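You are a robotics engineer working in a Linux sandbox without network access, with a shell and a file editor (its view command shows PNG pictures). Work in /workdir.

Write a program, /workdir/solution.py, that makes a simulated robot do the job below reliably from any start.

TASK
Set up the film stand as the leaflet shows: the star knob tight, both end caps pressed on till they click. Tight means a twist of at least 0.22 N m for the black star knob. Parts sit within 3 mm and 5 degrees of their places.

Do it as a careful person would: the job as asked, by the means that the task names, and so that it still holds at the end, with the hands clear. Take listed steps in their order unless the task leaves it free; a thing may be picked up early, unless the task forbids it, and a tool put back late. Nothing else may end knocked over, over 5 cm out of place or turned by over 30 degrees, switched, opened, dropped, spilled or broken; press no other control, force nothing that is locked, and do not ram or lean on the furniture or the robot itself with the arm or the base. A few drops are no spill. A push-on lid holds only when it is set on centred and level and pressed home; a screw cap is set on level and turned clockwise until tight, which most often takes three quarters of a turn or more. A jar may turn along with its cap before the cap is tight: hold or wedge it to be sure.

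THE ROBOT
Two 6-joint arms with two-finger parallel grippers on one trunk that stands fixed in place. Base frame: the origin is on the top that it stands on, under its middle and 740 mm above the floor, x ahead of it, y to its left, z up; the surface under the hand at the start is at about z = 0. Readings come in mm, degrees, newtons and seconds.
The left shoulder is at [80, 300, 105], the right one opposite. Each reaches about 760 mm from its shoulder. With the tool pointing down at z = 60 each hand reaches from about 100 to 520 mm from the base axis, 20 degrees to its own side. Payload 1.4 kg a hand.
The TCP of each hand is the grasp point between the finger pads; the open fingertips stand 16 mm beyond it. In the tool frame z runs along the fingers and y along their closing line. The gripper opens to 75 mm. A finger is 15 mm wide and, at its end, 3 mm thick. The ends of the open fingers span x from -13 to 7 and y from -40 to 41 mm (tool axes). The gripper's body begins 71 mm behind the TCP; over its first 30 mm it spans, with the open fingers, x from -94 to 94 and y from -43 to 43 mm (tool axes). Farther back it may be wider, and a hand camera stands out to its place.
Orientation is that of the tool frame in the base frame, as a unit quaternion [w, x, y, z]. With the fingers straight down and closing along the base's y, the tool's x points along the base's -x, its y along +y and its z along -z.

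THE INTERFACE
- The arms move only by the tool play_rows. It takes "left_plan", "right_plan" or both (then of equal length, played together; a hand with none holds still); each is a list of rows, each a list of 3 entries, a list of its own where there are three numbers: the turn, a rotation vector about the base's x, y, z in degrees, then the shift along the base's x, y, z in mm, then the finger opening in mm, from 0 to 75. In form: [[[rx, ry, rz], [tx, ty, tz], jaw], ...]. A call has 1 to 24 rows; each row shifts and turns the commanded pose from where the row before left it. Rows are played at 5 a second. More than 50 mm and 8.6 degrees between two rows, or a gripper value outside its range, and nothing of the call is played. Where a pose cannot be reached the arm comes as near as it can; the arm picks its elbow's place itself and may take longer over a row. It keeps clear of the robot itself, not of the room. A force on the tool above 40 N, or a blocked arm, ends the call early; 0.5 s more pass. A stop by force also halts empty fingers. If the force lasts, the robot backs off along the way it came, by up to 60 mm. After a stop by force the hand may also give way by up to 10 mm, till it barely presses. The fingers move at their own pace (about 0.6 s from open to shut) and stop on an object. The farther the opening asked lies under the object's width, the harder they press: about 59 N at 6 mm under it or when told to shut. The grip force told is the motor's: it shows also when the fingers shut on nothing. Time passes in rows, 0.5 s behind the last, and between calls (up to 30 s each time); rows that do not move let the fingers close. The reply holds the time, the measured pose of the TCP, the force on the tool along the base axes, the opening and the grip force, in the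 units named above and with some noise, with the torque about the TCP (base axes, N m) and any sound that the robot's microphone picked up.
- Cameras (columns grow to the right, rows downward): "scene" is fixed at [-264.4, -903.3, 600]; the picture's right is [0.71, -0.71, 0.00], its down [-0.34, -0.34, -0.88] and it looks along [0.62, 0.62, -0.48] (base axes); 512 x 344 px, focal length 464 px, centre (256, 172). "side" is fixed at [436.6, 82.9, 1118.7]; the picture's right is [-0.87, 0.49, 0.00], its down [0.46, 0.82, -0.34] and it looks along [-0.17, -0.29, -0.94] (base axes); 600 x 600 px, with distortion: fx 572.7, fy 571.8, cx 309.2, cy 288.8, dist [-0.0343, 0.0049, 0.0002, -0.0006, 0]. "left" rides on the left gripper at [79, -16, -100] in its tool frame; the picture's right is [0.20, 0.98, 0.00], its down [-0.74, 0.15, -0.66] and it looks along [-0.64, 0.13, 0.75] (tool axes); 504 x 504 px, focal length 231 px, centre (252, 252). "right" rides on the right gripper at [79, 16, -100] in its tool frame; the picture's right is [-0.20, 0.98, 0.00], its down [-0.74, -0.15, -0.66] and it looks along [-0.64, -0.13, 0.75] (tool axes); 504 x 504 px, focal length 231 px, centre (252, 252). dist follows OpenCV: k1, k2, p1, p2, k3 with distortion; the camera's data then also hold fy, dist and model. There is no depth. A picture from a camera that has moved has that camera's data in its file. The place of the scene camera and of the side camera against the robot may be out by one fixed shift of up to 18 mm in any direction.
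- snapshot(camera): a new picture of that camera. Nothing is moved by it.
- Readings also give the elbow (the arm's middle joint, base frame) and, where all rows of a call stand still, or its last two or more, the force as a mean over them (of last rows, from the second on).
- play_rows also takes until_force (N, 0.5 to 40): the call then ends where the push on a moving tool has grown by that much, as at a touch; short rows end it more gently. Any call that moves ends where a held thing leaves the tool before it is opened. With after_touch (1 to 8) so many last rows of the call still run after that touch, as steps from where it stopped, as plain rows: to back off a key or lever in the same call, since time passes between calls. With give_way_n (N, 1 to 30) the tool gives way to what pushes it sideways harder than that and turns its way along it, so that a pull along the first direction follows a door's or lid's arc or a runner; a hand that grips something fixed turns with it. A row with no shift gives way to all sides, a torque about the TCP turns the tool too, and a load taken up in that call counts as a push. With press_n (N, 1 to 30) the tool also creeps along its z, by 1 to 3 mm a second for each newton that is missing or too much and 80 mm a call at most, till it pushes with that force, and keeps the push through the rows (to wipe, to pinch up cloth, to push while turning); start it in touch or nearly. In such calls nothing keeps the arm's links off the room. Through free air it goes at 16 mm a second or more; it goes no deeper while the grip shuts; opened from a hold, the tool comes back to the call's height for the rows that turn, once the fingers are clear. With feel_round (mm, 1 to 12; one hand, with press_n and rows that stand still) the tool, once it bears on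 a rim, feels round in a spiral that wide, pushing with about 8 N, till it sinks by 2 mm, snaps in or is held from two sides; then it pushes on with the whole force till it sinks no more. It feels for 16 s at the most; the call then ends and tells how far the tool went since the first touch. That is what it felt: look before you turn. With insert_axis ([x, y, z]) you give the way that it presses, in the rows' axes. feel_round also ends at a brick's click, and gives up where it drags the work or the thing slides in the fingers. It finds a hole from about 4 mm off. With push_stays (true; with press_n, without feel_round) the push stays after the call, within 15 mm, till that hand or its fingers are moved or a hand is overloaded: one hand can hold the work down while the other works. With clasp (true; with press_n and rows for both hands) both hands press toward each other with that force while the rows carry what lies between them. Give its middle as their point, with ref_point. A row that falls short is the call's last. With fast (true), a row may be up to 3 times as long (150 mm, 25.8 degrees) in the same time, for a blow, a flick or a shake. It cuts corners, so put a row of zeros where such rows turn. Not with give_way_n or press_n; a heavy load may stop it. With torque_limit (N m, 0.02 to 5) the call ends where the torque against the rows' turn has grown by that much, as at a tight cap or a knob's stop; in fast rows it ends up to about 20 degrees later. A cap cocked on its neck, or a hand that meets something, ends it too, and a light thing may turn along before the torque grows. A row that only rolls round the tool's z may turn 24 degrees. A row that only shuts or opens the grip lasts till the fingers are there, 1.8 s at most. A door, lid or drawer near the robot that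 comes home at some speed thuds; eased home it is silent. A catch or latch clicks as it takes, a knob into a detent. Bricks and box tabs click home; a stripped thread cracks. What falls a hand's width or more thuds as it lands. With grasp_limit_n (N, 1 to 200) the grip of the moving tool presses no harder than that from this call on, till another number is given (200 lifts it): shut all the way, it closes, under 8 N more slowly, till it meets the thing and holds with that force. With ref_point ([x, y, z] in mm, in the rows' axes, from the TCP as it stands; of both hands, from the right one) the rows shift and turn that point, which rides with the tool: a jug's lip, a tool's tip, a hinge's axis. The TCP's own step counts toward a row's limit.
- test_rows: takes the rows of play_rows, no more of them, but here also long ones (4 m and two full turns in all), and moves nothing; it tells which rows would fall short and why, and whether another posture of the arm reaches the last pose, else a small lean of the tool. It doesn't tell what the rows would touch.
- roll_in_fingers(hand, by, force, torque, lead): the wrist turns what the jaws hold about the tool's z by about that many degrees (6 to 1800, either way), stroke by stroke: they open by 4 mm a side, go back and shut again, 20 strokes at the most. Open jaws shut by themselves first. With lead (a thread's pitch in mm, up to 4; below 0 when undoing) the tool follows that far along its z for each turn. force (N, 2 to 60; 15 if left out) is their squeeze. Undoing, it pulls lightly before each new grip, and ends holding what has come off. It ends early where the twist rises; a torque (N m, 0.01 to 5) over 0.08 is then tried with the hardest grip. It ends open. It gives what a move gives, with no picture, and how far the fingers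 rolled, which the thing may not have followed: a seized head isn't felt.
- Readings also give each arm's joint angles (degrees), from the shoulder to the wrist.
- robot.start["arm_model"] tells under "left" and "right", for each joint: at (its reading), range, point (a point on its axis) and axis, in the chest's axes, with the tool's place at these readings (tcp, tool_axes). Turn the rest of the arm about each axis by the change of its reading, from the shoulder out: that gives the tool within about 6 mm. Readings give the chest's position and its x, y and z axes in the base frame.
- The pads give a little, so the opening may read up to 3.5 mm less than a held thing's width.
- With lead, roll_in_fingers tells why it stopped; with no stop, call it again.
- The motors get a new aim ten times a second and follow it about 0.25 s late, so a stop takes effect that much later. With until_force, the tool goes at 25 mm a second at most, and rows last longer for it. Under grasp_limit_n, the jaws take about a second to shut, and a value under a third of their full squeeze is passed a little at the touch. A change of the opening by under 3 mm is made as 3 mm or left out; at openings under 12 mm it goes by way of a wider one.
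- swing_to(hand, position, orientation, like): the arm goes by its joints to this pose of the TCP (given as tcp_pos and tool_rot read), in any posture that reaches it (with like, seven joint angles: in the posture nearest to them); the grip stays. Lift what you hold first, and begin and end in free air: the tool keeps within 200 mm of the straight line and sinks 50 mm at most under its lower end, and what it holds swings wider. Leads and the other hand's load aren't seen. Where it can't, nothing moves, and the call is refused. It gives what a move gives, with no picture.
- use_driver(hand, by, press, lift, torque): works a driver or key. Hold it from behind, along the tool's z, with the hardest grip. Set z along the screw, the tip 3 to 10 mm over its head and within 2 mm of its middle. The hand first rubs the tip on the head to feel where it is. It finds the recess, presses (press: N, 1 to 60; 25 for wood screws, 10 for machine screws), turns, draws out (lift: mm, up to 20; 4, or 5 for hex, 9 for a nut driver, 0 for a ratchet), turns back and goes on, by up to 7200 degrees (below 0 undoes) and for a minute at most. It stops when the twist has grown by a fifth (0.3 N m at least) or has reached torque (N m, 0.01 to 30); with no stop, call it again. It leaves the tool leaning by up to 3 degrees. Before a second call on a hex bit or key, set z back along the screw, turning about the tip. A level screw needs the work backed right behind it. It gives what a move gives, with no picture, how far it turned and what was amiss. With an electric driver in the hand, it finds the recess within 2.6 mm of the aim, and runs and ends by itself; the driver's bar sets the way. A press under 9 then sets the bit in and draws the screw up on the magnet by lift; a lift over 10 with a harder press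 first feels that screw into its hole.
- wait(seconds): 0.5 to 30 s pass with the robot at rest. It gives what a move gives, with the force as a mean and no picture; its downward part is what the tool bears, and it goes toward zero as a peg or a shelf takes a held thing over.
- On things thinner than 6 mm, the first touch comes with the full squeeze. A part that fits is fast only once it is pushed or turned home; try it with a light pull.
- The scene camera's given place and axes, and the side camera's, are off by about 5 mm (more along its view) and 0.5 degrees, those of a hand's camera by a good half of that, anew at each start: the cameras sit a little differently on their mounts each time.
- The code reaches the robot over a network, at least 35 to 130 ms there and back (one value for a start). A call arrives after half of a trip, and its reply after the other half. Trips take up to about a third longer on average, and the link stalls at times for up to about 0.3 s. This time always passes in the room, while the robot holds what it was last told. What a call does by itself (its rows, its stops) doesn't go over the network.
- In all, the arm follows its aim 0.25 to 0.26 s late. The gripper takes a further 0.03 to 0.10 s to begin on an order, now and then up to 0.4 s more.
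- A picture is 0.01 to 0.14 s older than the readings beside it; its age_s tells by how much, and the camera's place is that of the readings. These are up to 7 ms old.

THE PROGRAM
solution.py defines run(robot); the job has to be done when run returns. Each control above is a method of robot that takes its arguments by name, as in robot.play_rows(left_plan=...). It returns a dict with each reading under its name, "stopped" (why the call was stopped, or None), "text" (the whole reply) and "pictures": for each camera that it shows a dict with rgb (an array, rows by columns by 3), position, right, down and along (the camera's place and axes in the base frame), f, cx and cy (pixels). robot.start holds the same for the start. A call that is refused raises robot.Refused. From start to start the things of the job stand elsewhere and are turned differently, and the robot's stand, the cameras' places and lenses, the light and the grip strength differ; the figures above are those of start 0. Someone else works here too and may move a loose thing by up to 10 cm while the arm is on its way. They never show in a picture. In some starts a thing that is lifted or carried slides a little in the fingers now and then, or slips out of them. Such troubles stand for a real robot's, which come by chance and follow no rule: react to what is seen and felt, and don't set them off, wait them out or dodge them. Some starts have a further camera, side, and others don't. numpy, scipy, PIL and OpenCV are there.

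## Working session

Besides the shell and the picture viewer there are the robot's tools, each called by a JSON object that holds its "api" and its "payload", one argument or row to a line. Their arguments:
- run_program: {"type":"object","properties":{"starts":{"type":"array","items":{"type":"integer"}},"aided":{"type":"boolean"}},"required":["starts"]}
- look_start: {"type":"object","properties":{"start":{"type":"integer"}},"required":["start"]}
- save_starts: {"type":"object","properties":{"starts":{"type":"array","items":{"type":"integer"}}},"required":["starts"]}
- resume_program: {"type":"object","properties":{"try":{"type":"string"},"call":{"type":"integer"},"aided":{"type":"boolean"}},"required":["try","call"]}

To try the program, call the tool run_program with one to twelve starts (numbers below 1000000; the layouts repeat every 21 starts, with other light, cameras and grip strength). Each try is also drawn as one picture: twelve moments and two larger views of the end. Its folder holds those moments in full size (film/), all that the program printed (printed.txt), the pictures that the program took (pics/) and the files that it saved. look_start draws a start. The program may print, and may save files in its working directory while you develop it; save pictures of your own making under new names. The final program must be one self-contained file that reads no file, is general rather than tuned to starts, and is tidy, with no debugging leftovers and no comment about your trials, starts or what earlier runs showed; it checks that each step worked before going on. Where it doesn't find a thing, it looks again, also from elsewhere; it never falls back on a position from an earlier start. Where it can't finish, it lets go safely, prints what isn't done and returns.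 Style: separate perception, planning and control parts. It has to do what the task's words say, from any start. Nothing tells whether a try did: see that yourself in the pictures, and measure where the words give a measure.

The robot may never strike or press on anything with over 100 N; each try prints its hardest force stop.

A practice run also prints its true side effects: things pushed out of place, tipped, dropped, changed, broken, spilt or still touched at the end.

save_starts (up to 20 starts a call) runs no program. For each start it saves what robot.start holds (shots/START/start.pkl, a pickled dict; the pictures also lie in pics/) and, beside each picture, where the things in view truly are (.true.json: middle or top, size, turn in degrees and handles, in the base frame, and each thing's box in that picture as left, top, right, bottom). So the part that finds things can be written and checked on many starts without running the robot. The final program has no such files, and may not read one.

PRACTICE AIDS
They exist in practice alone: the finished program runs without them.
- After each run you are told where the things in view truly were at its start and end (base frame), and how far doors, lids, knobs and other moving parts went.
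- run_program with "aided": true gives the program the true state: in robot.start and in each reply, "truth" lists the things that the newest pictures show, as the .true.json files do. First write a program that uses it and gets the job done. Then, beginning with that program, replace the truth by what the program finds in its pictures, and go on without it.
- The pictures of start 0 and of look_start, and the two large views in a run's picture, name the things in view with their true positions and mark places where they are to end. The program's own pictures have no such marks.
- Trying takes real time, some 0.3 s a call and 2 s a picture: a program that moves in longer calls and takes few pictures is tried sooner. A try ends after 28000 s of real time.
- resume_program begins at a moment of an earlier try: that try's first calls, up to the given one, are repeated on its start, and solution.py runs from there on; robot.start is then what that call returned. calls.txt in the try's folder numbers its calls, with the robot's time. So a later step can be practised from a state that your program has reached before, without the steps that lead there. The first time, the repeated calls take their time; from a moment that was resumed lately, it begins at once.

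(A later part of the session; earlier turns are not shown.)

```bash
cd /workdir && wc -l src/* && cat src/s1_geometry.py src/s2_models.py
```

```text
  171 src/s1_geometry.py
  284 src/s2_models.py
  236 src/s3_vision.py
  377 src/s4_scene.py
  391 src/s5_planning.py
  135 src/s6_control.py
  395 src/s7_task.py
 1989 total
"""Sets up the film stand as its leaflet shows.

Units are millimetres, degrees, newtons and seconds; a pose is a 4 x 4 matrix.
The file has six parts: geometry, models, perception, planning, control and the task.
"""
import itertools
from dataclasses import dataclass, field, replace
from functools import cached_property, lru_cache

import cv2
import numpy as np
from scipy import ndimage
from scipy.cluster.vq import kmeans2
from scipy.linalg import block_diag
from scipy.spatial import ConvexHull
from scipy.spatial.transform import Rotation


# ======================================================================================
# Geometry and the arms' kinematics
# ======================================================================================

UP = np.array([0.0, 0.0, 1.0])


def vec(*values):
    return np.array(values, float)


def norm(v):
    return np.linalg.norm(v, axis=-1)


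def wrap(angle, period=360.0):
    return (angle + period / 2) % period - period / 2


def heading(v):
    return np.degrees(np.arctan2(v[1], v[0]))


def direction(yaw):
    return vec(np.cos(np.radians(yaw)), np.sin(np.radians(yaw)), 0)


def angle_between(a, b):
    return np.degrees(np.arccos(np.clip(a @ b / (norm(a) * norm(b)), -1, 1)))


def shift(x, y=None, z=None):
    pose = np.eye(4)
    pose[:3, 3] = x if y is None else (x, y, z)
    return pose


def turn(axis, angle):
    """A rotation about the x (0), y (1) or z (2) axis; many at once for many angles."""
    a = np.radians(angle)
    pose = np.zeros(np.shape(a) + (4, 4))
    i, j = (axis + 1) % 3, (axis + 2) % 3
    pose[..., axis, axis] = pose[..., 3, 3] = 1
    pose[..., i, i] = pose[..., j, j] = np.cos(a)
    pose[..., j, i] = np.sin(a)
    pose[..., i, j] = -np.sin(a)
    return pose


def inverse(pose):
    out = np.eye(4)
    out[:3, :3] = pose[:3, :3].T
    out[:3, 3] = -pose[:3, 3] @ pose[:3, :3]
    return out


def apply(pose, points):
    return points @ np.swapaxes(pose[..., :3, :3], -1, -2) + (
        pose[:3, 3] if pose.ndim == 2 else pose[..., None, :3, 3])


def nudge(pose, step):
    """Shifts a pose by step[:3] and turns it about its origin by the vector step[3:]."""
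    out = pose.copy()
    out[:3, :3] = cv2.Rodrigues(np.radians(np.asarray(step[3:], float)))[0] @ pose[:3, :3]
    out[:3, 3] += step[:3]
    return out


def difference(pose, start):
    """The step that nudges start onto pose."""
    spin = Rotation.from_matrix(pose[:3, :3] @ start[:3, :3].T).as_rotvec(degrees=True)
    return np.r_[pose[:3, 3] - start[:3, 3], spin]


def raised(pose, height):
    return shift(0, 0, height) @ pose


def turned(pose, axis, angles):
    """A pose turned clockwise by an angle, or by each of many, about the upright line through a point."""
    return shift(axis) @ turn(2, -angles) @ shift(-axis) @ pose


def spread(*sigmas):
    return np.diag(np.square(vec(*sigmas)))


HANDS = {"left": 1, "right": -1}
UPPER_ARM, FOREARM, WRIST = 264.0, vec(245, 0, 60), 74.0
TCP_FROM_WRIST = vec(44, 0, 166.4)
POINTING_DOWN = np.diag([-1.0, 1.0, -1.0, 1.0])
# The elbow is kept some degrees from its end: at full stretch the hand strays from where it is read.
JOINT_LIMITS = {
    "left": (vec(-173, -88, 31, -88, -88, -118), vec(148, 118, 175, 88, 88, 118)),
    "right": (vec(-148, -88, 31, -88, -88, -118), vec(173, 118, 175, 88, 88, 118)),
}
CAMERA_MOUNT = {
    "left": nudge(np.eye(4), (78.7, -16.4, -99.5, -34.35, -27.99, 74.68)),
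    "right": nudge(np.eye(4), (78.7, 16.4, -99.5, -29.5, -36.27, 96.8)),
}


def arm_base(hand):
    return vec(60, 300 * HANDS[hand], 105)


def bearing(hand, point):
    return heading(point - arm_base(hand))


def tool_pose(point, yaw, tilt):
    """The tool at a point, its closing line level, its fingers leaning by tilt toward yaw."""
    return shift(point) @ turn(2, yaw) @ turn(1, -tilt) @ POINTING_DOWN


def link_poses(hand, joints):
    """Poses of the upper arm, forearm, wrist and tool; the joints may be many sets."""
    q = np.moveaxis(np.asarray(joints, float), -1, 0)
    upper = shift(arm_base(hand)) @ turn(2, q[0]) @ shift(20, 0, 0) @ turn(1, q[1])
    fore = upper @ shift(0, 0, UPPER_ARM) @ turn(1, q[2] - 90)
    wrist = fore @ shift(FOREARM) @ turn(1, q[3] - 90) @ shift(0, 0, -WRIST)
    tool = wrist @ turn(0, q[4]) @ turn(2, q[5]) @ POINTING_DOWN @ shift(TCP_FROM_WRIST)
    return upper, fore, wrist, tool


def forward(hand, joints):
    return link_poses(hand, joints)[3]


def solve_joints(hand, poses):
    """The joints for one pose or many; NaN where the arm is too short."""
    rot = poses[..., :3, :3]
    wrist = poses[..., :3, 3] - rot @ TCP_FROM_WRIST - arm_base(hand)
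    yaw = np.arctan2(wrist[..., 1], wrist[..., 0])
    m = turn(2, -np.degrees(yaw))[..., :3, :3] @ rot @ POINTING_DOWN[:3, :3]
    pitch = np.arctan2(m[..., 0, 2], m[..., 2, 2])
    out = norm(wrist[..., :2]) - 20 + WRIST * np.sin(pitch)
    up = wrist[..., 2] + WRIST * np.cos(pitch)
    fore = norm(FOREARM)
    cosine = (out ** 2 + up ** 2 - UPPER_ARM ** 2 - fore ** 2) / (2 * UPPER_ARM * fore)
    bend = np.arccos(np.where(np.abs(cosine) < 1, cosine, np.nan))
    shoulder = np.arctan2(out, up) - np.arctan2(fore * np.sin(bend), UPPER_ARM + fore * np.cos(bend))
    elbow = bend + np.arctan2(FOREARM[2], FOREARM[0])
    return np.degrees(np.stack([
        yaw, shoulder, elbow, pitch + np.pi - shoulder - elbow,
        np.arcsin(np.clip(-m[..., 1, 2], -1, 1)), np.arctan2(m[..., 1, 0], m[..., 1, 1])], -1))


def within_limits(hand, joints, margin):
    """The joints, or NaN where one of them comes within the margin of its end."""
    low, high = JOINT_LIMITS[hand]
    return np.where(np.all((joints > low + margin) & (joints < high - margin), -1)[..., None], joints, np.nan)


# ======================================================================================
# Models: the shapes of the parts, the stand and the robot
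# ======================================================================================

def along_line(a, b, spacing):
    """Rows of a point, and the stretch of line that it stands for, from a to b."""
    count = max(1, round(norm(b - a) / spacing))
    return [(a + (b - a) * (k + 0.5) / count, (b - a) / count) for k in range(count)]


class Solid:
    """A convex body. An edge sample holds a point, a tangent and the normals on both sides."""

    def __init__(self, corners):
        corners = np.asarray(corners, float)
        hull = ConvexHull(corners)
        self.corners = corners[hull.vertices]
        self.planes = np.unique(hull.equations.round(5), axis=0)
        self.middle = (corners.min(0) + corners.max(0)) / 2
        self.radius = norm(corners - self.middle).max()
        normals, edges = hull.equations[:, :3], []
        for face, others in enumerate(hull.neighbors):
            for k, other in enumerate(others):
                if face < other and normals[face] @ normals[other] < 0.9999:
                    ends = corners[np.delete(hull.simplices[face], k)]
                    edges += [(*sample, normals[face], normals[other])
                              for sample in along_line(*ends, max(1.5, self.radius / 40))]
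        self.edges = np.array(edges)

    def distance(self, points):
        return (points @ self.planes[:, :3].T + self.planes[:, 3]).max(-1)

    def entry(self, eye, rays, swell):
        """At what multiple of each ray it enters the swollen body; infinity where it misses."""
        result = np.full(len(rays), np.inf)
        near = norm(np.cross(rays, self.middle - eye)) < (self.radius + 2 * abs(swell)) * norm(rays)
        if near.any():
            speed = rays[near] @ self.planes[:, :3].T + 1e-9
            reach = (swell - self.planes[:, 3] - self.planes[:, :3] @ eye) / speed
            enter = np.where(speed < 0, reach, 0).max(1)
            leave = np.where(speed > 0, reach, np.inf).min(1)
            result[near] = np.where(enter < leave, enter, np.inf)
        return result


def circle(radius, z, at=(0, 0), sides=40):
    a = np.linspace(0, 2 * np.pi, sides, endpoint=False)
    return np.c_[at[0] + radius * np.cos(a), at[1] + radius * np.sin(a), np.full(sides, z)]


def lathe(*profile, at=(0, 0), sides=40):
    """A convex turned body from (radius, height) pairs."""
    return Solid(np.vstack([circle(radius, z, at, sides) for radius, z in profile]))


def block(xs, ys, zs):
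    return Solid(list(itertools.product(xs, ys, zs)))


def rim(radius, z, facing=1, at=(0, 0)):
    """Edge samples round a hole in a level face."""
    points = circle(radius, z, at, max(16, int(4 * radius)))
    tangents = (np.roll(points, -1, 0) - np.roll(points, 1, 0)) / 2
    normals = np.tile(UP * facing, (len(points), 1))
    return np.stack([points, tangents, normals, normals], 1)


class Shape:
    """A thing made of convex bodies, with the rims of its holes. A smooth one shows no creases."""

    def __init__(self, *solids, rims=(), smooth=False):
        self.solids, self.smooth = solids, smooth
        self.edges = np.concatenate([solid.edges for solid in solids] + list(rims))
        self.corners = np.vstack([solid.corners for solid in solids])
        self.radius = norm(self.corners[:, :2]).max()

    def distance(self, points):
        return np.min([solid.distance(points) for solid in self.solids], 0)

    def entry(self, eye, rays, swell):
        return np.min([solid.entry(eye, rays, swell) for solid in self.solids], 0)

    @lru_cache(maxsize=None)
    def skin(self, spacing):
        """Points spread over the surface."""
        points = [self.corners, self.edges[:, 0]]
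        for solid in self.solids:
            low, high = solid.corners.min(0), solid.corners.max(0)
            axes = [np.linspace(a, b, int((b - a) / spacing) + 2) for a, b in zip(low, high)]
            grid = np.stack(np.meshgrid(*axes), -1).reshape(-1, 3)
            depths = grid @ solid.planes[:, :3].T + solid.planes[:, 3]
            depth, normal = depths.max(1), solid.planes[depths.argmax(1), :3]
            points.append((grid - normal * depth[:, None])[(depth < 0.1) & (depth > -spacing / 2)])
        points = np.vstack(points)
        points = points[self.distance(points) > -0.5]
        return points[np.unique(np.round(points / spacing), axis=0, return_index=True)[1]]


@dataclass(frozen=True, eq=False)
class Kind:
    """A sort of thing. Its frame lies in the middle of its foot, as it stands in the assembly.

    The shapes follow the edges that a camera sees, which lie a little inside the rounded corners.
    It is held across its y. Each of its `grips` tells how wide it is there and how far above its foot the
    fingertips are; the first is the usual one. It looks the same after a turn by `symmetry` (0: any turn),
    and it may lie in any of its `rests`.
    """
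    name: str
    colour: str
    shape: Shape
    height: float
    grips: tuple = ()
    symmetry: float = 0.0
    count: int = 1
    rests: tuple = (np.eye(4),)

    @property
    def opening(self):
        return min(75.0, self.grips[0][0] + 17.0)


def drum(radius, height, hole, bevel):
    return Shape(lathe((radius, bevel), (radius, height - bevel)),
                 rims=[rim(hole, height - bevel), rim(hole, bevel, -1)])


def plug(flange_up):
    def level(z):
        return 30 - z if flange_up else z
    return Shape(lathe((27, level(0.4)), (27, level(9.5))),
                 lathe((18.6, level(9.5)), (18.6, level(18.6)), (15.5, level(30))),
                 rims=[rim(5.9, level(30), 1 - 2 * flange_up), rim(5.6, level(0.4), 2 * flange_up - 1)])


def star_knob():
    profile = ((7.7, 8), (8, 8.3), (8, 22.2), (7.4, 23.5), (6.2, 24))
    lobes = [lathe(*profile, at=direction(yaw) * 16, sides=16) for yaw in range(0, 360, 60)]
    return Shape(lathe((13, 0), (13, 24), sides=24), *lobes, rims=[rim(5.3, 24)], smooth=True)


CORK = Kind("cork brake disc", "brown", drum(30, 10, 5.5, 0.3), 10, ((60, 2.5), (60, 4.5)))
RED_PLUG = Kind("red core plug", "red", plug(flange_up=False), 30, ((54, 2.5), (36, 20)))
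FILM_ROLL = Kind("black film roll", "dusky", Shape(
    lathe((27.6, 4.6), (27.6, 55.4)), lathe((21.8, 0), (21.8, 60)), rims=[rim(19, 60), rim(19, 0, -1)]),
    60, ((56, 24), (56, 36)))
YELLOW_PLUG = Kind("yellow core plug", "yellow", plug(flange_up=True), 30, ((54, 18), (54, 21)))
RING = Kind("steel pressure ring", "pale", drum(16, 10, 6.2, 0.2), 10, ((32, 2.5), (32, 4.5)))
KNOB = Kind("black star knob", "black", star_knob(), 24, ((42, 8), (42, 13)), symmetry=60)
ROLLER = Kind("white guide roller", "pale", drum(11, 75, 4.5, 0.4), 75, ((22, 42), (22, 58)), count=2,
              rests=(np.eye(4), shift(-37.5, 0, 11) @ turn(1, 90)))
TIE_BAR = Kind("tie bar", "pale", Shape(block((-42, 42), (-12, 12), (0.2, 9.8)), rims=[
    rim(4.5, z, facing, (x, 0)) for x in (-30.1, 30.1) for z, facing in ((9.8, 1), (0.2, -1))]),
    10, ((24, 2.5), (24, 4.5)), symmetry=180)
CAP = Kind("green end cap", "green", Shape(lathe((7.5, 0), (8, 0.5), (8, 14.5), (6.8, 15.5), (5, 16)), smooth=True),
           16, ((16, 4), (16, 8)), count=2)
HOLDER = Kind("roller holder", "brown", Shape(block((-60, 60), (-30, 30), (0.5, 11.5)), *(
    lathe((3.5, 11.5), (3.5, 40), at=(x, 0), sides=12) for x in (-30, 30))), 40, symmetry=180)
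LOOSE_KINDS = (HOLDER, RED_PLUG, YELLOW_PLUG, CORK, FILM_ROLL, KNOB, CAP, ROLLER, TIE_BAR, RING)

SPINDLE, PINS = vec(0, 55, 126), (vec(-20, -30, 108), vec(20, -75, 108))
STAND = Kind("film stand", "blue", Shape(block((-60, 60), (-115, 115), (0.7, 11)), *(
    lathe((radius, 11), (radius, top[2] - 1.1), (radius - 1.1, top[2]), at=top, sides=24)
    for top, radius in ((SPINDLE, 4.7), (PINS[0], 3.85), (PINS[1], 3.85)))), 126, symmetry=360)


@dataclass(frozen=True, eq=False)
class Step:
    """A step of the leaflet: what goes over which post, the height at which its foot ends up,
    and how far it may slide down by itself where the gripper has no room to follow."""
    kind: Kind
    post: np.ndarray
    height: float
    slide: float = 0.0

    @property
    def depth(self):
        return self.post[2] - self.height

    @property
    def pose(self):
        """The part's place in the stand's frame."""
        return shift(*self.post[:2], self.height) @ turn(2, heading(PINS[1] - PINS[0]))


STEPS = (
    Step(CORK, SPINDLE, 12, slide=60), Step(RED_PLUG, SPINDLE, 22, slide=50), Step(FILM_ROLL, SPINDLE, 32, slide=10),
    Step(YELLOW_PLUG, SPINDLE, 72, slide=10), Step(RING, SPINDLE, 102), Step(KNOB, SPINDLE, 112),
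    Step(ROLLER, PINS[0], 12, slide=20), Step(ROLLER, PINS[1], 12, slide=20),
    Step(TIE_BAR, (PINS[0] + PINS[1]) / 2, 87), Step(CAP, PINS[0], 98), Step(CAP, PINS[1], 98))


def prism(half_length, *section):
    return Solid([(x, y, z) for x in (-half_length, half_length) for y, z in section])


LEAFLET = Kind("leaflet", "paper", Shape(prism(210, (-96, 3), (-93, 1.5), (46, 263.5), (43, 265))), 265, symmetry=360)
LEAFLET_BULK = Shape(prism(210, (-97, 0), (-97, 4), (42, 266), (48, 266), (97, 0)))

FINGER_SECTIONS = ((16, -4.4, 2.7), (-11, -29.3, 7.5), (-24, -41.2, 12.9), (-42, -60, 20.6), (-51, -94, 24.5),
                   (-70, -94, 24.5))


def finger_solids(jaw, sections):
    """Both fingers between cross-sections, each given as its z, its farthest x and its thickness."""
    return [Solid([(x, side * (jaw / 2 + w), z) for z, far, thick in pair for x in (far, 6) for w in (0, thick)])
            for side in (1, -1) for pair in zip(sections, sections[1:])]


@lru_cache(maxsize=None)
def fingers(jaw):
    """The slender ends of the fingers in the tool's frame."""
    return Shape(*finger_solids(jaw, FINGER_SECTIONS[:3]), smooth=True)


@lru_cache(maxsize=None)
def palm(jaw):
    """The rest of the gripper in the tool's frame."""
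    return Shape(*finger_solids(jaw, FINGER_SECTIONS[2:]), block((-94, 4), (-45, 45), (-100, -64)))


@lru_cache(maxsize=None)
def hand_camera(hand):
    """The camera and its stick in the tool's frame."""
    lens = CAMERA_MOUNT[hand]
    body = apply(lens, np.array(list(itertools.product((-16, 16), (-16, 16), (-28, -1)))))
    stick = [(x, y + dy, z + dz) for x, y, z in ((-20, 0, -125), lens[:3, 3] - lens[:3, 2] * 18)
             for dy in (-7, 7) for dz in (-7, 7)]
    return Shape(Solid(body), Solid(stick))


ARM_BALLS = (
    ((0, 0, 0, 52), (0, 0, 65, 42), (0, 0, 130, 42), (0, 0, 195, 45), (0, 0, 264, 60)),
    ((40, 0, 55, 55), (100, 0, 60, 36), (150, 0, 60, 35), (200, 0, 60, 35), (245, 0, 60, 42)),
    ((0, 0, 35, 40), (0, 0, 0, 40), (60, 0, 0, 42)),
    ((-44, 0, -140, 38), (-44, 0, -110, 38)))

ROBOT_FEET = Shape(
    *(block((22, 98), (y - 102, y + 102), (0, 4)) for y in (-300, 300)),
    *(lathe((36, 0), (48, 60), (48, 140), at=(60, y), sides=12) for y in (-300, 300)),
    lathe((51, 0), (51, 42), sides=16), lathe((46, 42), (46, 56), (31, 100), sides=12),
    Solid(np.vstack([circle(23, 95, at=(4, 0), sides=8), circle(28, 700, at=(-235, 0), sides=8)])))


@dataclass(eq=False)
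class Thing:
    """A thing of the job and where it is believed to be. It may `stay` there till its turn comes."""
    kind: Kind
    pose: np.ndarray
    quality: float = 0.0
    fitted: bool = False
    stay: bool = False

    @property
    def place(self):
        return self.pose[:3, 3]

    @property
    def middle(self):
        return apply(self.pose, UP * self.kind.height / 2)

    @property
    def bottom(self):
        return apply(self.pose, self.kind.shape.corners)[:, 2].min()

    @property
    def upright(self):
        return self.pose[2, 2] > 0.9

    @property
    def shows_yaw(self):
        return self.kind.symmetry > 0 or not self.upright

    @property
    def inside(self):
        """Some points a little under its surface."""
        skin = self.kind.shape.skin(6)
        return 0.75 * apply(self.pose, skin[::len(skin) // 60 | 1]) + 0.25 * self.middle

    def overlaps(self, other):
        """Whether the two would fill much of the same room."""
        return any((a.kind.shape.distance(apply(inverse(a.pose), b.inside)) < 0).mean() > 0.15
                   for a, b in ((self, other), (other, self)))
```

```bash
cd /workdir && cat src/s3_vision.py
```

```text
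# ======================================================================================
# Perception: fitting shapes to pictures
# ======================================================================================

def sample(image, pixels, method=cv2.INTER_LINEAR):
    """The image's values at a two-dimensional array of pixel positions."""
    return cv2.remap(image, pixels.astype(np.float32), None, method, borderMode=cv2.BORDER_REPLICATE)


class Picture:
    """A hand camera's picture with its edges and colours, and how the arm stood for it."""

    def __init__(self, hand, data, joints, jaw):
        self.hand, self.joints, self.jaw = hand, joints, jaw
        self.rgb = np.asarray(data["rgb"])
        self.focal, self.centre = data["f"], vec(data["cx"], data["cy"]) - 0.5
        self.size = vec(*self.rgb.shape[1::-1])
        self.masks = {}

    @cached_property
    def slopes(self):
        """Gradients of brightness and of two colour differences, against the local brightness."""
        mix = np.float32([[0.3, 0.5, 0.2], [-0.8, 1.6, -0.8], [0.7, 0, -0.7]])
        image = cv2.GaussianBlur(cv2.transform(self.rgb.astype(np.float32), mix), (0, 0), 0.6)
        level = cv2.GaussianBlur(image[..., 0], (0, 0), 6)[..., None] + 40
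        return [cv2.Scharr(image, -1, dx, 1 - dx) / (32 * level) for dx in (1, 0)]

    @cached_property
    def edge_field(self):
        """Edge strength from 0 to 1 as a vector that turns twice as fast as the edge."""
        gx, gy = self.slopes
        doubled = np.dstack([(gx * gx - gy * gy).sum(2), 2 * (gx * gy).sum(2)])
        return doubled / (norm(doubled)[..., None] + 0.035 ** 2)

    @cached_property
    def tones(self):
        """Logarithmic brightness, greenness and warmth."""
        mix = np.float32([[0.3, 0.5, 0.2], [-0.5, 1, -0.5], [0.5, 0, -0.5]])
        return cv2.transform(np.log(cv2.GaussianBlur(self.rgb.astype(np.float32), (0, 0), 0.8) + 4), mix)

    def pixels(self, points):
        """Where points given in the camera's axes appear."""
        return points[..., :2] / np.maximum(points[..., 2:], 1) * self.focal + self.centre

    def rays(self, pixels):
        flat = (pixels - self.centre) / self.focal
        return np.concatenate([flat, np.ones_like(flat[..., :1])], -1)

    def inside(self, pixels, border=3):
        return np.all((pixels > border) & (pixels < self.size - 1 - border), -1)

    def nearest_edges(self, pixels, normals, reach):
        """How far along each normal the best edge lies, and how clear it is from 0 to 1."""
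        steps = np.arange(-reach - 1, reach + 1.01, 0.5)
        line = pixels[:, None] + normals[:, None] * steps[:, None]
        gx, gy = (sample(slope, line, cv2.INTER_CUBIC) for slope in self.slopes)
        nx, ny = normals.T[:, :, None, None]
        across, lengthwise = norm(gx * nx + gy * ny), norm(gx * ny - gy * nx)
        before, here, after = across[:, :-2], across[:, 1:-1], across[:, 2:]
        power = np.maximum(here ** 2 - 3 * lengthwise[:, 1:-1] ** 2, 0)
        clear = (here >= before) * (here >= after) * power / (power + 0.02 ** 2)
        best = (clear * here ** 0.5 * np.exp(-(steps[1:-1] / reach) ** 2)).argmax(1)
        a, b, c, clear = (v[np.arange(len(best)), best] for v in (before, here, after, clear))
        return steps[best + 1] + 0.25 * np.clip((c - a) / (2 * b - a - c + 1e-9), -1, 1), clear


@dataclass
class View:
    """A picture with its camera's place, the colour masks for it and what may hide things in it."""
    picture: Picture
    camera: np.ndarray
    table_tone: np.ndarray
    screens: list = field(default_factory=list)

    def mask(self, colour):
        masks = self.picture.masks
        if colour not in masks:
            masks[colour] = colour_mask(self.picture, self.table_tone, colour)
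        return masks[colour]

    def pixels(self, points):
        return self.picture.pixels(apply(inverse(self.camera), points))

    def ground(self, pixels, height):
        """Where the rays through pixels come down to a height."""
        rays = self.picture.rays(pixels) @ self.camera[:3, :3].T
        drop = (height - self.camera[2, 3]) / np.minimum(rays[..., 2:], -0.02)
        return self.camera[:3, 3] + rays * drop

    def open_to(self, points):
        """Which points lie in the picture and are hidden by none of the screens."""
        eye = self.camera[:3, 3]
        shown = self.picture.inside(self.pixels(points))
        for shape, pose, swell in self.screens:
            if shown.any():
                shown[shown] = shape.entry(
                    apply(inverse(pose), eye), (points[shown] - eye) @ pose[:3, :3], swell) > 1
        return shown


class Outline:
    """The edges of a shape as a view would show them, and how they move when it is nudged."""

    def __init__(self, view, shape, pose, most=160):
        eye = apply(inverse(pose), view.camera[:3, 3])
        edges = shape.edges
        facing = np.einsum("nij,nj->ni", edges[:, 2:], eye - edges[:, 0]) > 0
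        bend = (edges[:, 2] * edges[:, 3]).sum(1)
        border = facing[:, 0] != facing[:, 1]
        keep = border | (facing.all(1) & ((bend < 0.6) | (bend > 0.99999)))
        edges, border = edges[keep], border[keep]
        rays = edges[:, 0] - eye
        length = norm(np.cross(rays, edges[:, 1])) / norm(rays) ** 2 * view.picture.focal
        count = np.cumsum(length) // max(2.0, length.sum() / (1.5 * most))
        keep = np.diff(count, prepend=-1) > 0
        edges, border, rays = edges[keep], border[keep], rays[keep]
        entry = shape.entry(eye, rays, -0.25)
        points, outer = apply(pose, edges[:, 0]), border & np.isinf(entry)
        shown = entry > 1
        if shape.smooth:
            shown &= outer | np.all(edges[:, 2] == edges[:, 3], 1)
        keep = shown & view.open_to(points)
        self.share, self.outer = keep.sum() / max(1, shown.sum()), outer[keep]
        edges, rays, points = edges[keep], rays[keep], points[keep]
        normals = np.cross(rays, edges[:, 1])
        normals *= np.where((normals * edges[:, 2:].sum(1)).sum(1) < 0, -1, 1)[:, None]
        normals = (normals @ pose[:3, :3].T @ view.camera[:3, :3])[:, :2]
        self.normals = normals / (norm(normals)[:, None] + 1e-9)
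        self.points, self.pixels = points, view.pixels(points)
        arms = points - pose[:3, 3]
        moves = [np.broadcast_to(axis, arms.shape) for axis in np.eye(3)]
        moves += [np.radians(np.cross(axis, arms)) for axis in np.eye(3)]
        self.motion = np.stack([view.pixels(points + move * 0.01) - self.pixels for move in moves], -1) * 100

    def scores(self, view, steps, colour, blur):
        """How well edges and colour agree with the outline after each of the steps."""
        pixels = self.pixels + np.einsum("nik,sk->sni", self.motion, steps)
        low = np.maximum(pixels.min((0, 1)) - 8, 0).astype(int).clip(0, view.picture.size.astype(int) - 4)
        high = np.maximum(pixels.max((0, 1)) + 9, low + 4).astype(int)

        def soften(image):
            return cv2.GaussianBlur(image[low[1]:high[1], low[0]:high[0]], (0, 0), blur)

        nx, ny = self.normals.T
        doubled = sample(soften(view.picture.edge_field), pixels - low)
        score = doubled[..., 0] * (nx * nx - ny * ny) + doubled[..., 1] * 2 * nx * ny
        if colour and self.outer.any():
            mask, step = soften(view.mask(colour)), self.normals * (1.5 + blur / 2)
            score += self.outer * (sample(mask, pixels - low - step) - 0.7 * sample(mask, pixels - low + step))
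        return score.mean(1)


@dataclass
class Fit:
    """A shape's pose in one view.

    Support is the share of its outline that the picture confirms, tint the share that has its colour.
    The colour tells things apart from afar; under the hand, shade and reflections may drown it.
    """
    pose: np.ndarray
    cov: np.ndarray
    support: float = 0.0
    tint: float = 0.0
    share: float = 0.0
    count: int = 0

    @property
    def quality(self):
        return self.support * min(1.0, self.tint / 0.6)


def search_pose(view, shape, colour, pose, cov):
    """Draws poses from the prior and narrows in on those that match the picture best."""
    random = np.random.default_rng(0)
    weights, step, scatter = np.linalg.inv(cov), np.zeros(6), cov
    for _ in range(6):
        outline = Outline(view, shape, nudge(pose, step), most=70)
        if len(outline.pixels) < 8:
            break
        wander = np.sqrt(np.einsum("nik,kl,nil->n", outline.motion, scatter, outline.motion).mean())
        if wander < 0.9:
            break
        trials = random.standard_normal((900 if wander > 5 else 300, 6)) @ np.linalg.cholesky(scatter).T * 1.4
        trials[0] = 0
        scores = outline.scores(view, trials, colour, np.clip(wander / 4, 0.7, 3))
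        scores -= 0.006 * np.einsum("si,ij,sj->s", trials + step, weights, trials + step)
        best = trials[np.argsort(-scores)[:12]]
        scatter = 0.5 * np.cov(best.T) + 0.12 * scatter
        step = step + best[0]
    return step


def fit_pose(view, shape, colour, pose, cov, search=True):
    """The most likely pose of a shape, given a prior pose, its covariance and the view."""
    step = np.r_[search_pose(view, shape, colour, pose, cov) if search else np.zeros(6), 0]
    prior = block_diag(np.linalg.inv(cov), 1 / 0.15 ** 2)
    for reach in (2.5, 2.0, 1.5, 1.5):
        outline = Outline(view, shape, nudge(pose, step[:6]))
        if len(outline.pixels) < 8:
            return Fit(pose, cov)
        offsets, clear = view.picture.nearest_edges(outline.pixels, outline.normals, reach)
        slopes = np.c_[np.einsum("ni,nik->nk", outline.normals, outline.motion), outline.outer]
        offsets, change = offsets - step[6] * outline.outer, np.zeros(7)
        for scale in (reach / 2, reach / 3, reach / 4):
            weights = clear / (1 + ((offsets - slopes @ change) / scale) ** 2) ** 2 / 0.4 ** 2
            information = slopes.T @ (slopes * weights[:, None]) + prior
            change = np.linalg.solve(information, slopes.T @ (weights * offsets) - prior @ step)
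        step += change
    agreed = (np.abs(offsets - slopes @ change) < 0.8) & (clear > 0.35)
    tint = 1.0
    if colour and outline.outer.any():
        tint = sample(view.mask(colour), (outline.pixels - 2 * outline.normals)[None, outline.outer]).mean()
    return Fit(nudge(pose, step[:6]), np.linalg.inv(information)[:6, :6],
               agreed.mean(), float(tint), outline.share, len(agreed))


def colour_mask(picture, table_tone, colour):
    """Marks the pixels of a colour, judged against the table's tone so that the light drops out."""
    level, green, warm = np.moveaxis(picture.tones - np.float32([0, *table_tone]), -1, 0)
    like_table = (np.abs(green) < 0.05) & (np.abs(warm) < 0.09)
    light = level - np.percentile(level[like_table] if like_table.sum() > 2000 else level, 70)
    tests = {
        "table": lambda: like_table & (light > -1.0),
        "blue": lambda: (warm < -0.2) & (green < 0.15),
        "red": lambda: (green < -0.24) & (warm > 0.07),
        "yellow": lambda: (warm > 0.3) & (green > 0.08) & (green > warm - 0.33),
        "brown": lambda: (warm > 0.15) & (green < warm - 0.19) & (green > -0.22) & (green < 0.12),
        "green": lambda: (green > 0.2) & (warm < 0.15) & (light > -1.8),
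        "black": lambda: light < -0.85,
        "dusky": lambda: (light < -0.6) & (np.abs(green) < 0.16) & (warm > -0.1) & (warm < 0.3),
        "paper": lambda: (green < -0.06) & (green > -0.25) & (np.abs(warm) < 0.25) & (light > -0.3),
        "pale": lambda: (green < -0.04) & (green > -0.25) & (warm > -0.25) & (warm < 0.12) & (light > -0.9),
    }
    return tests[colour]().astype(np.float32)
```

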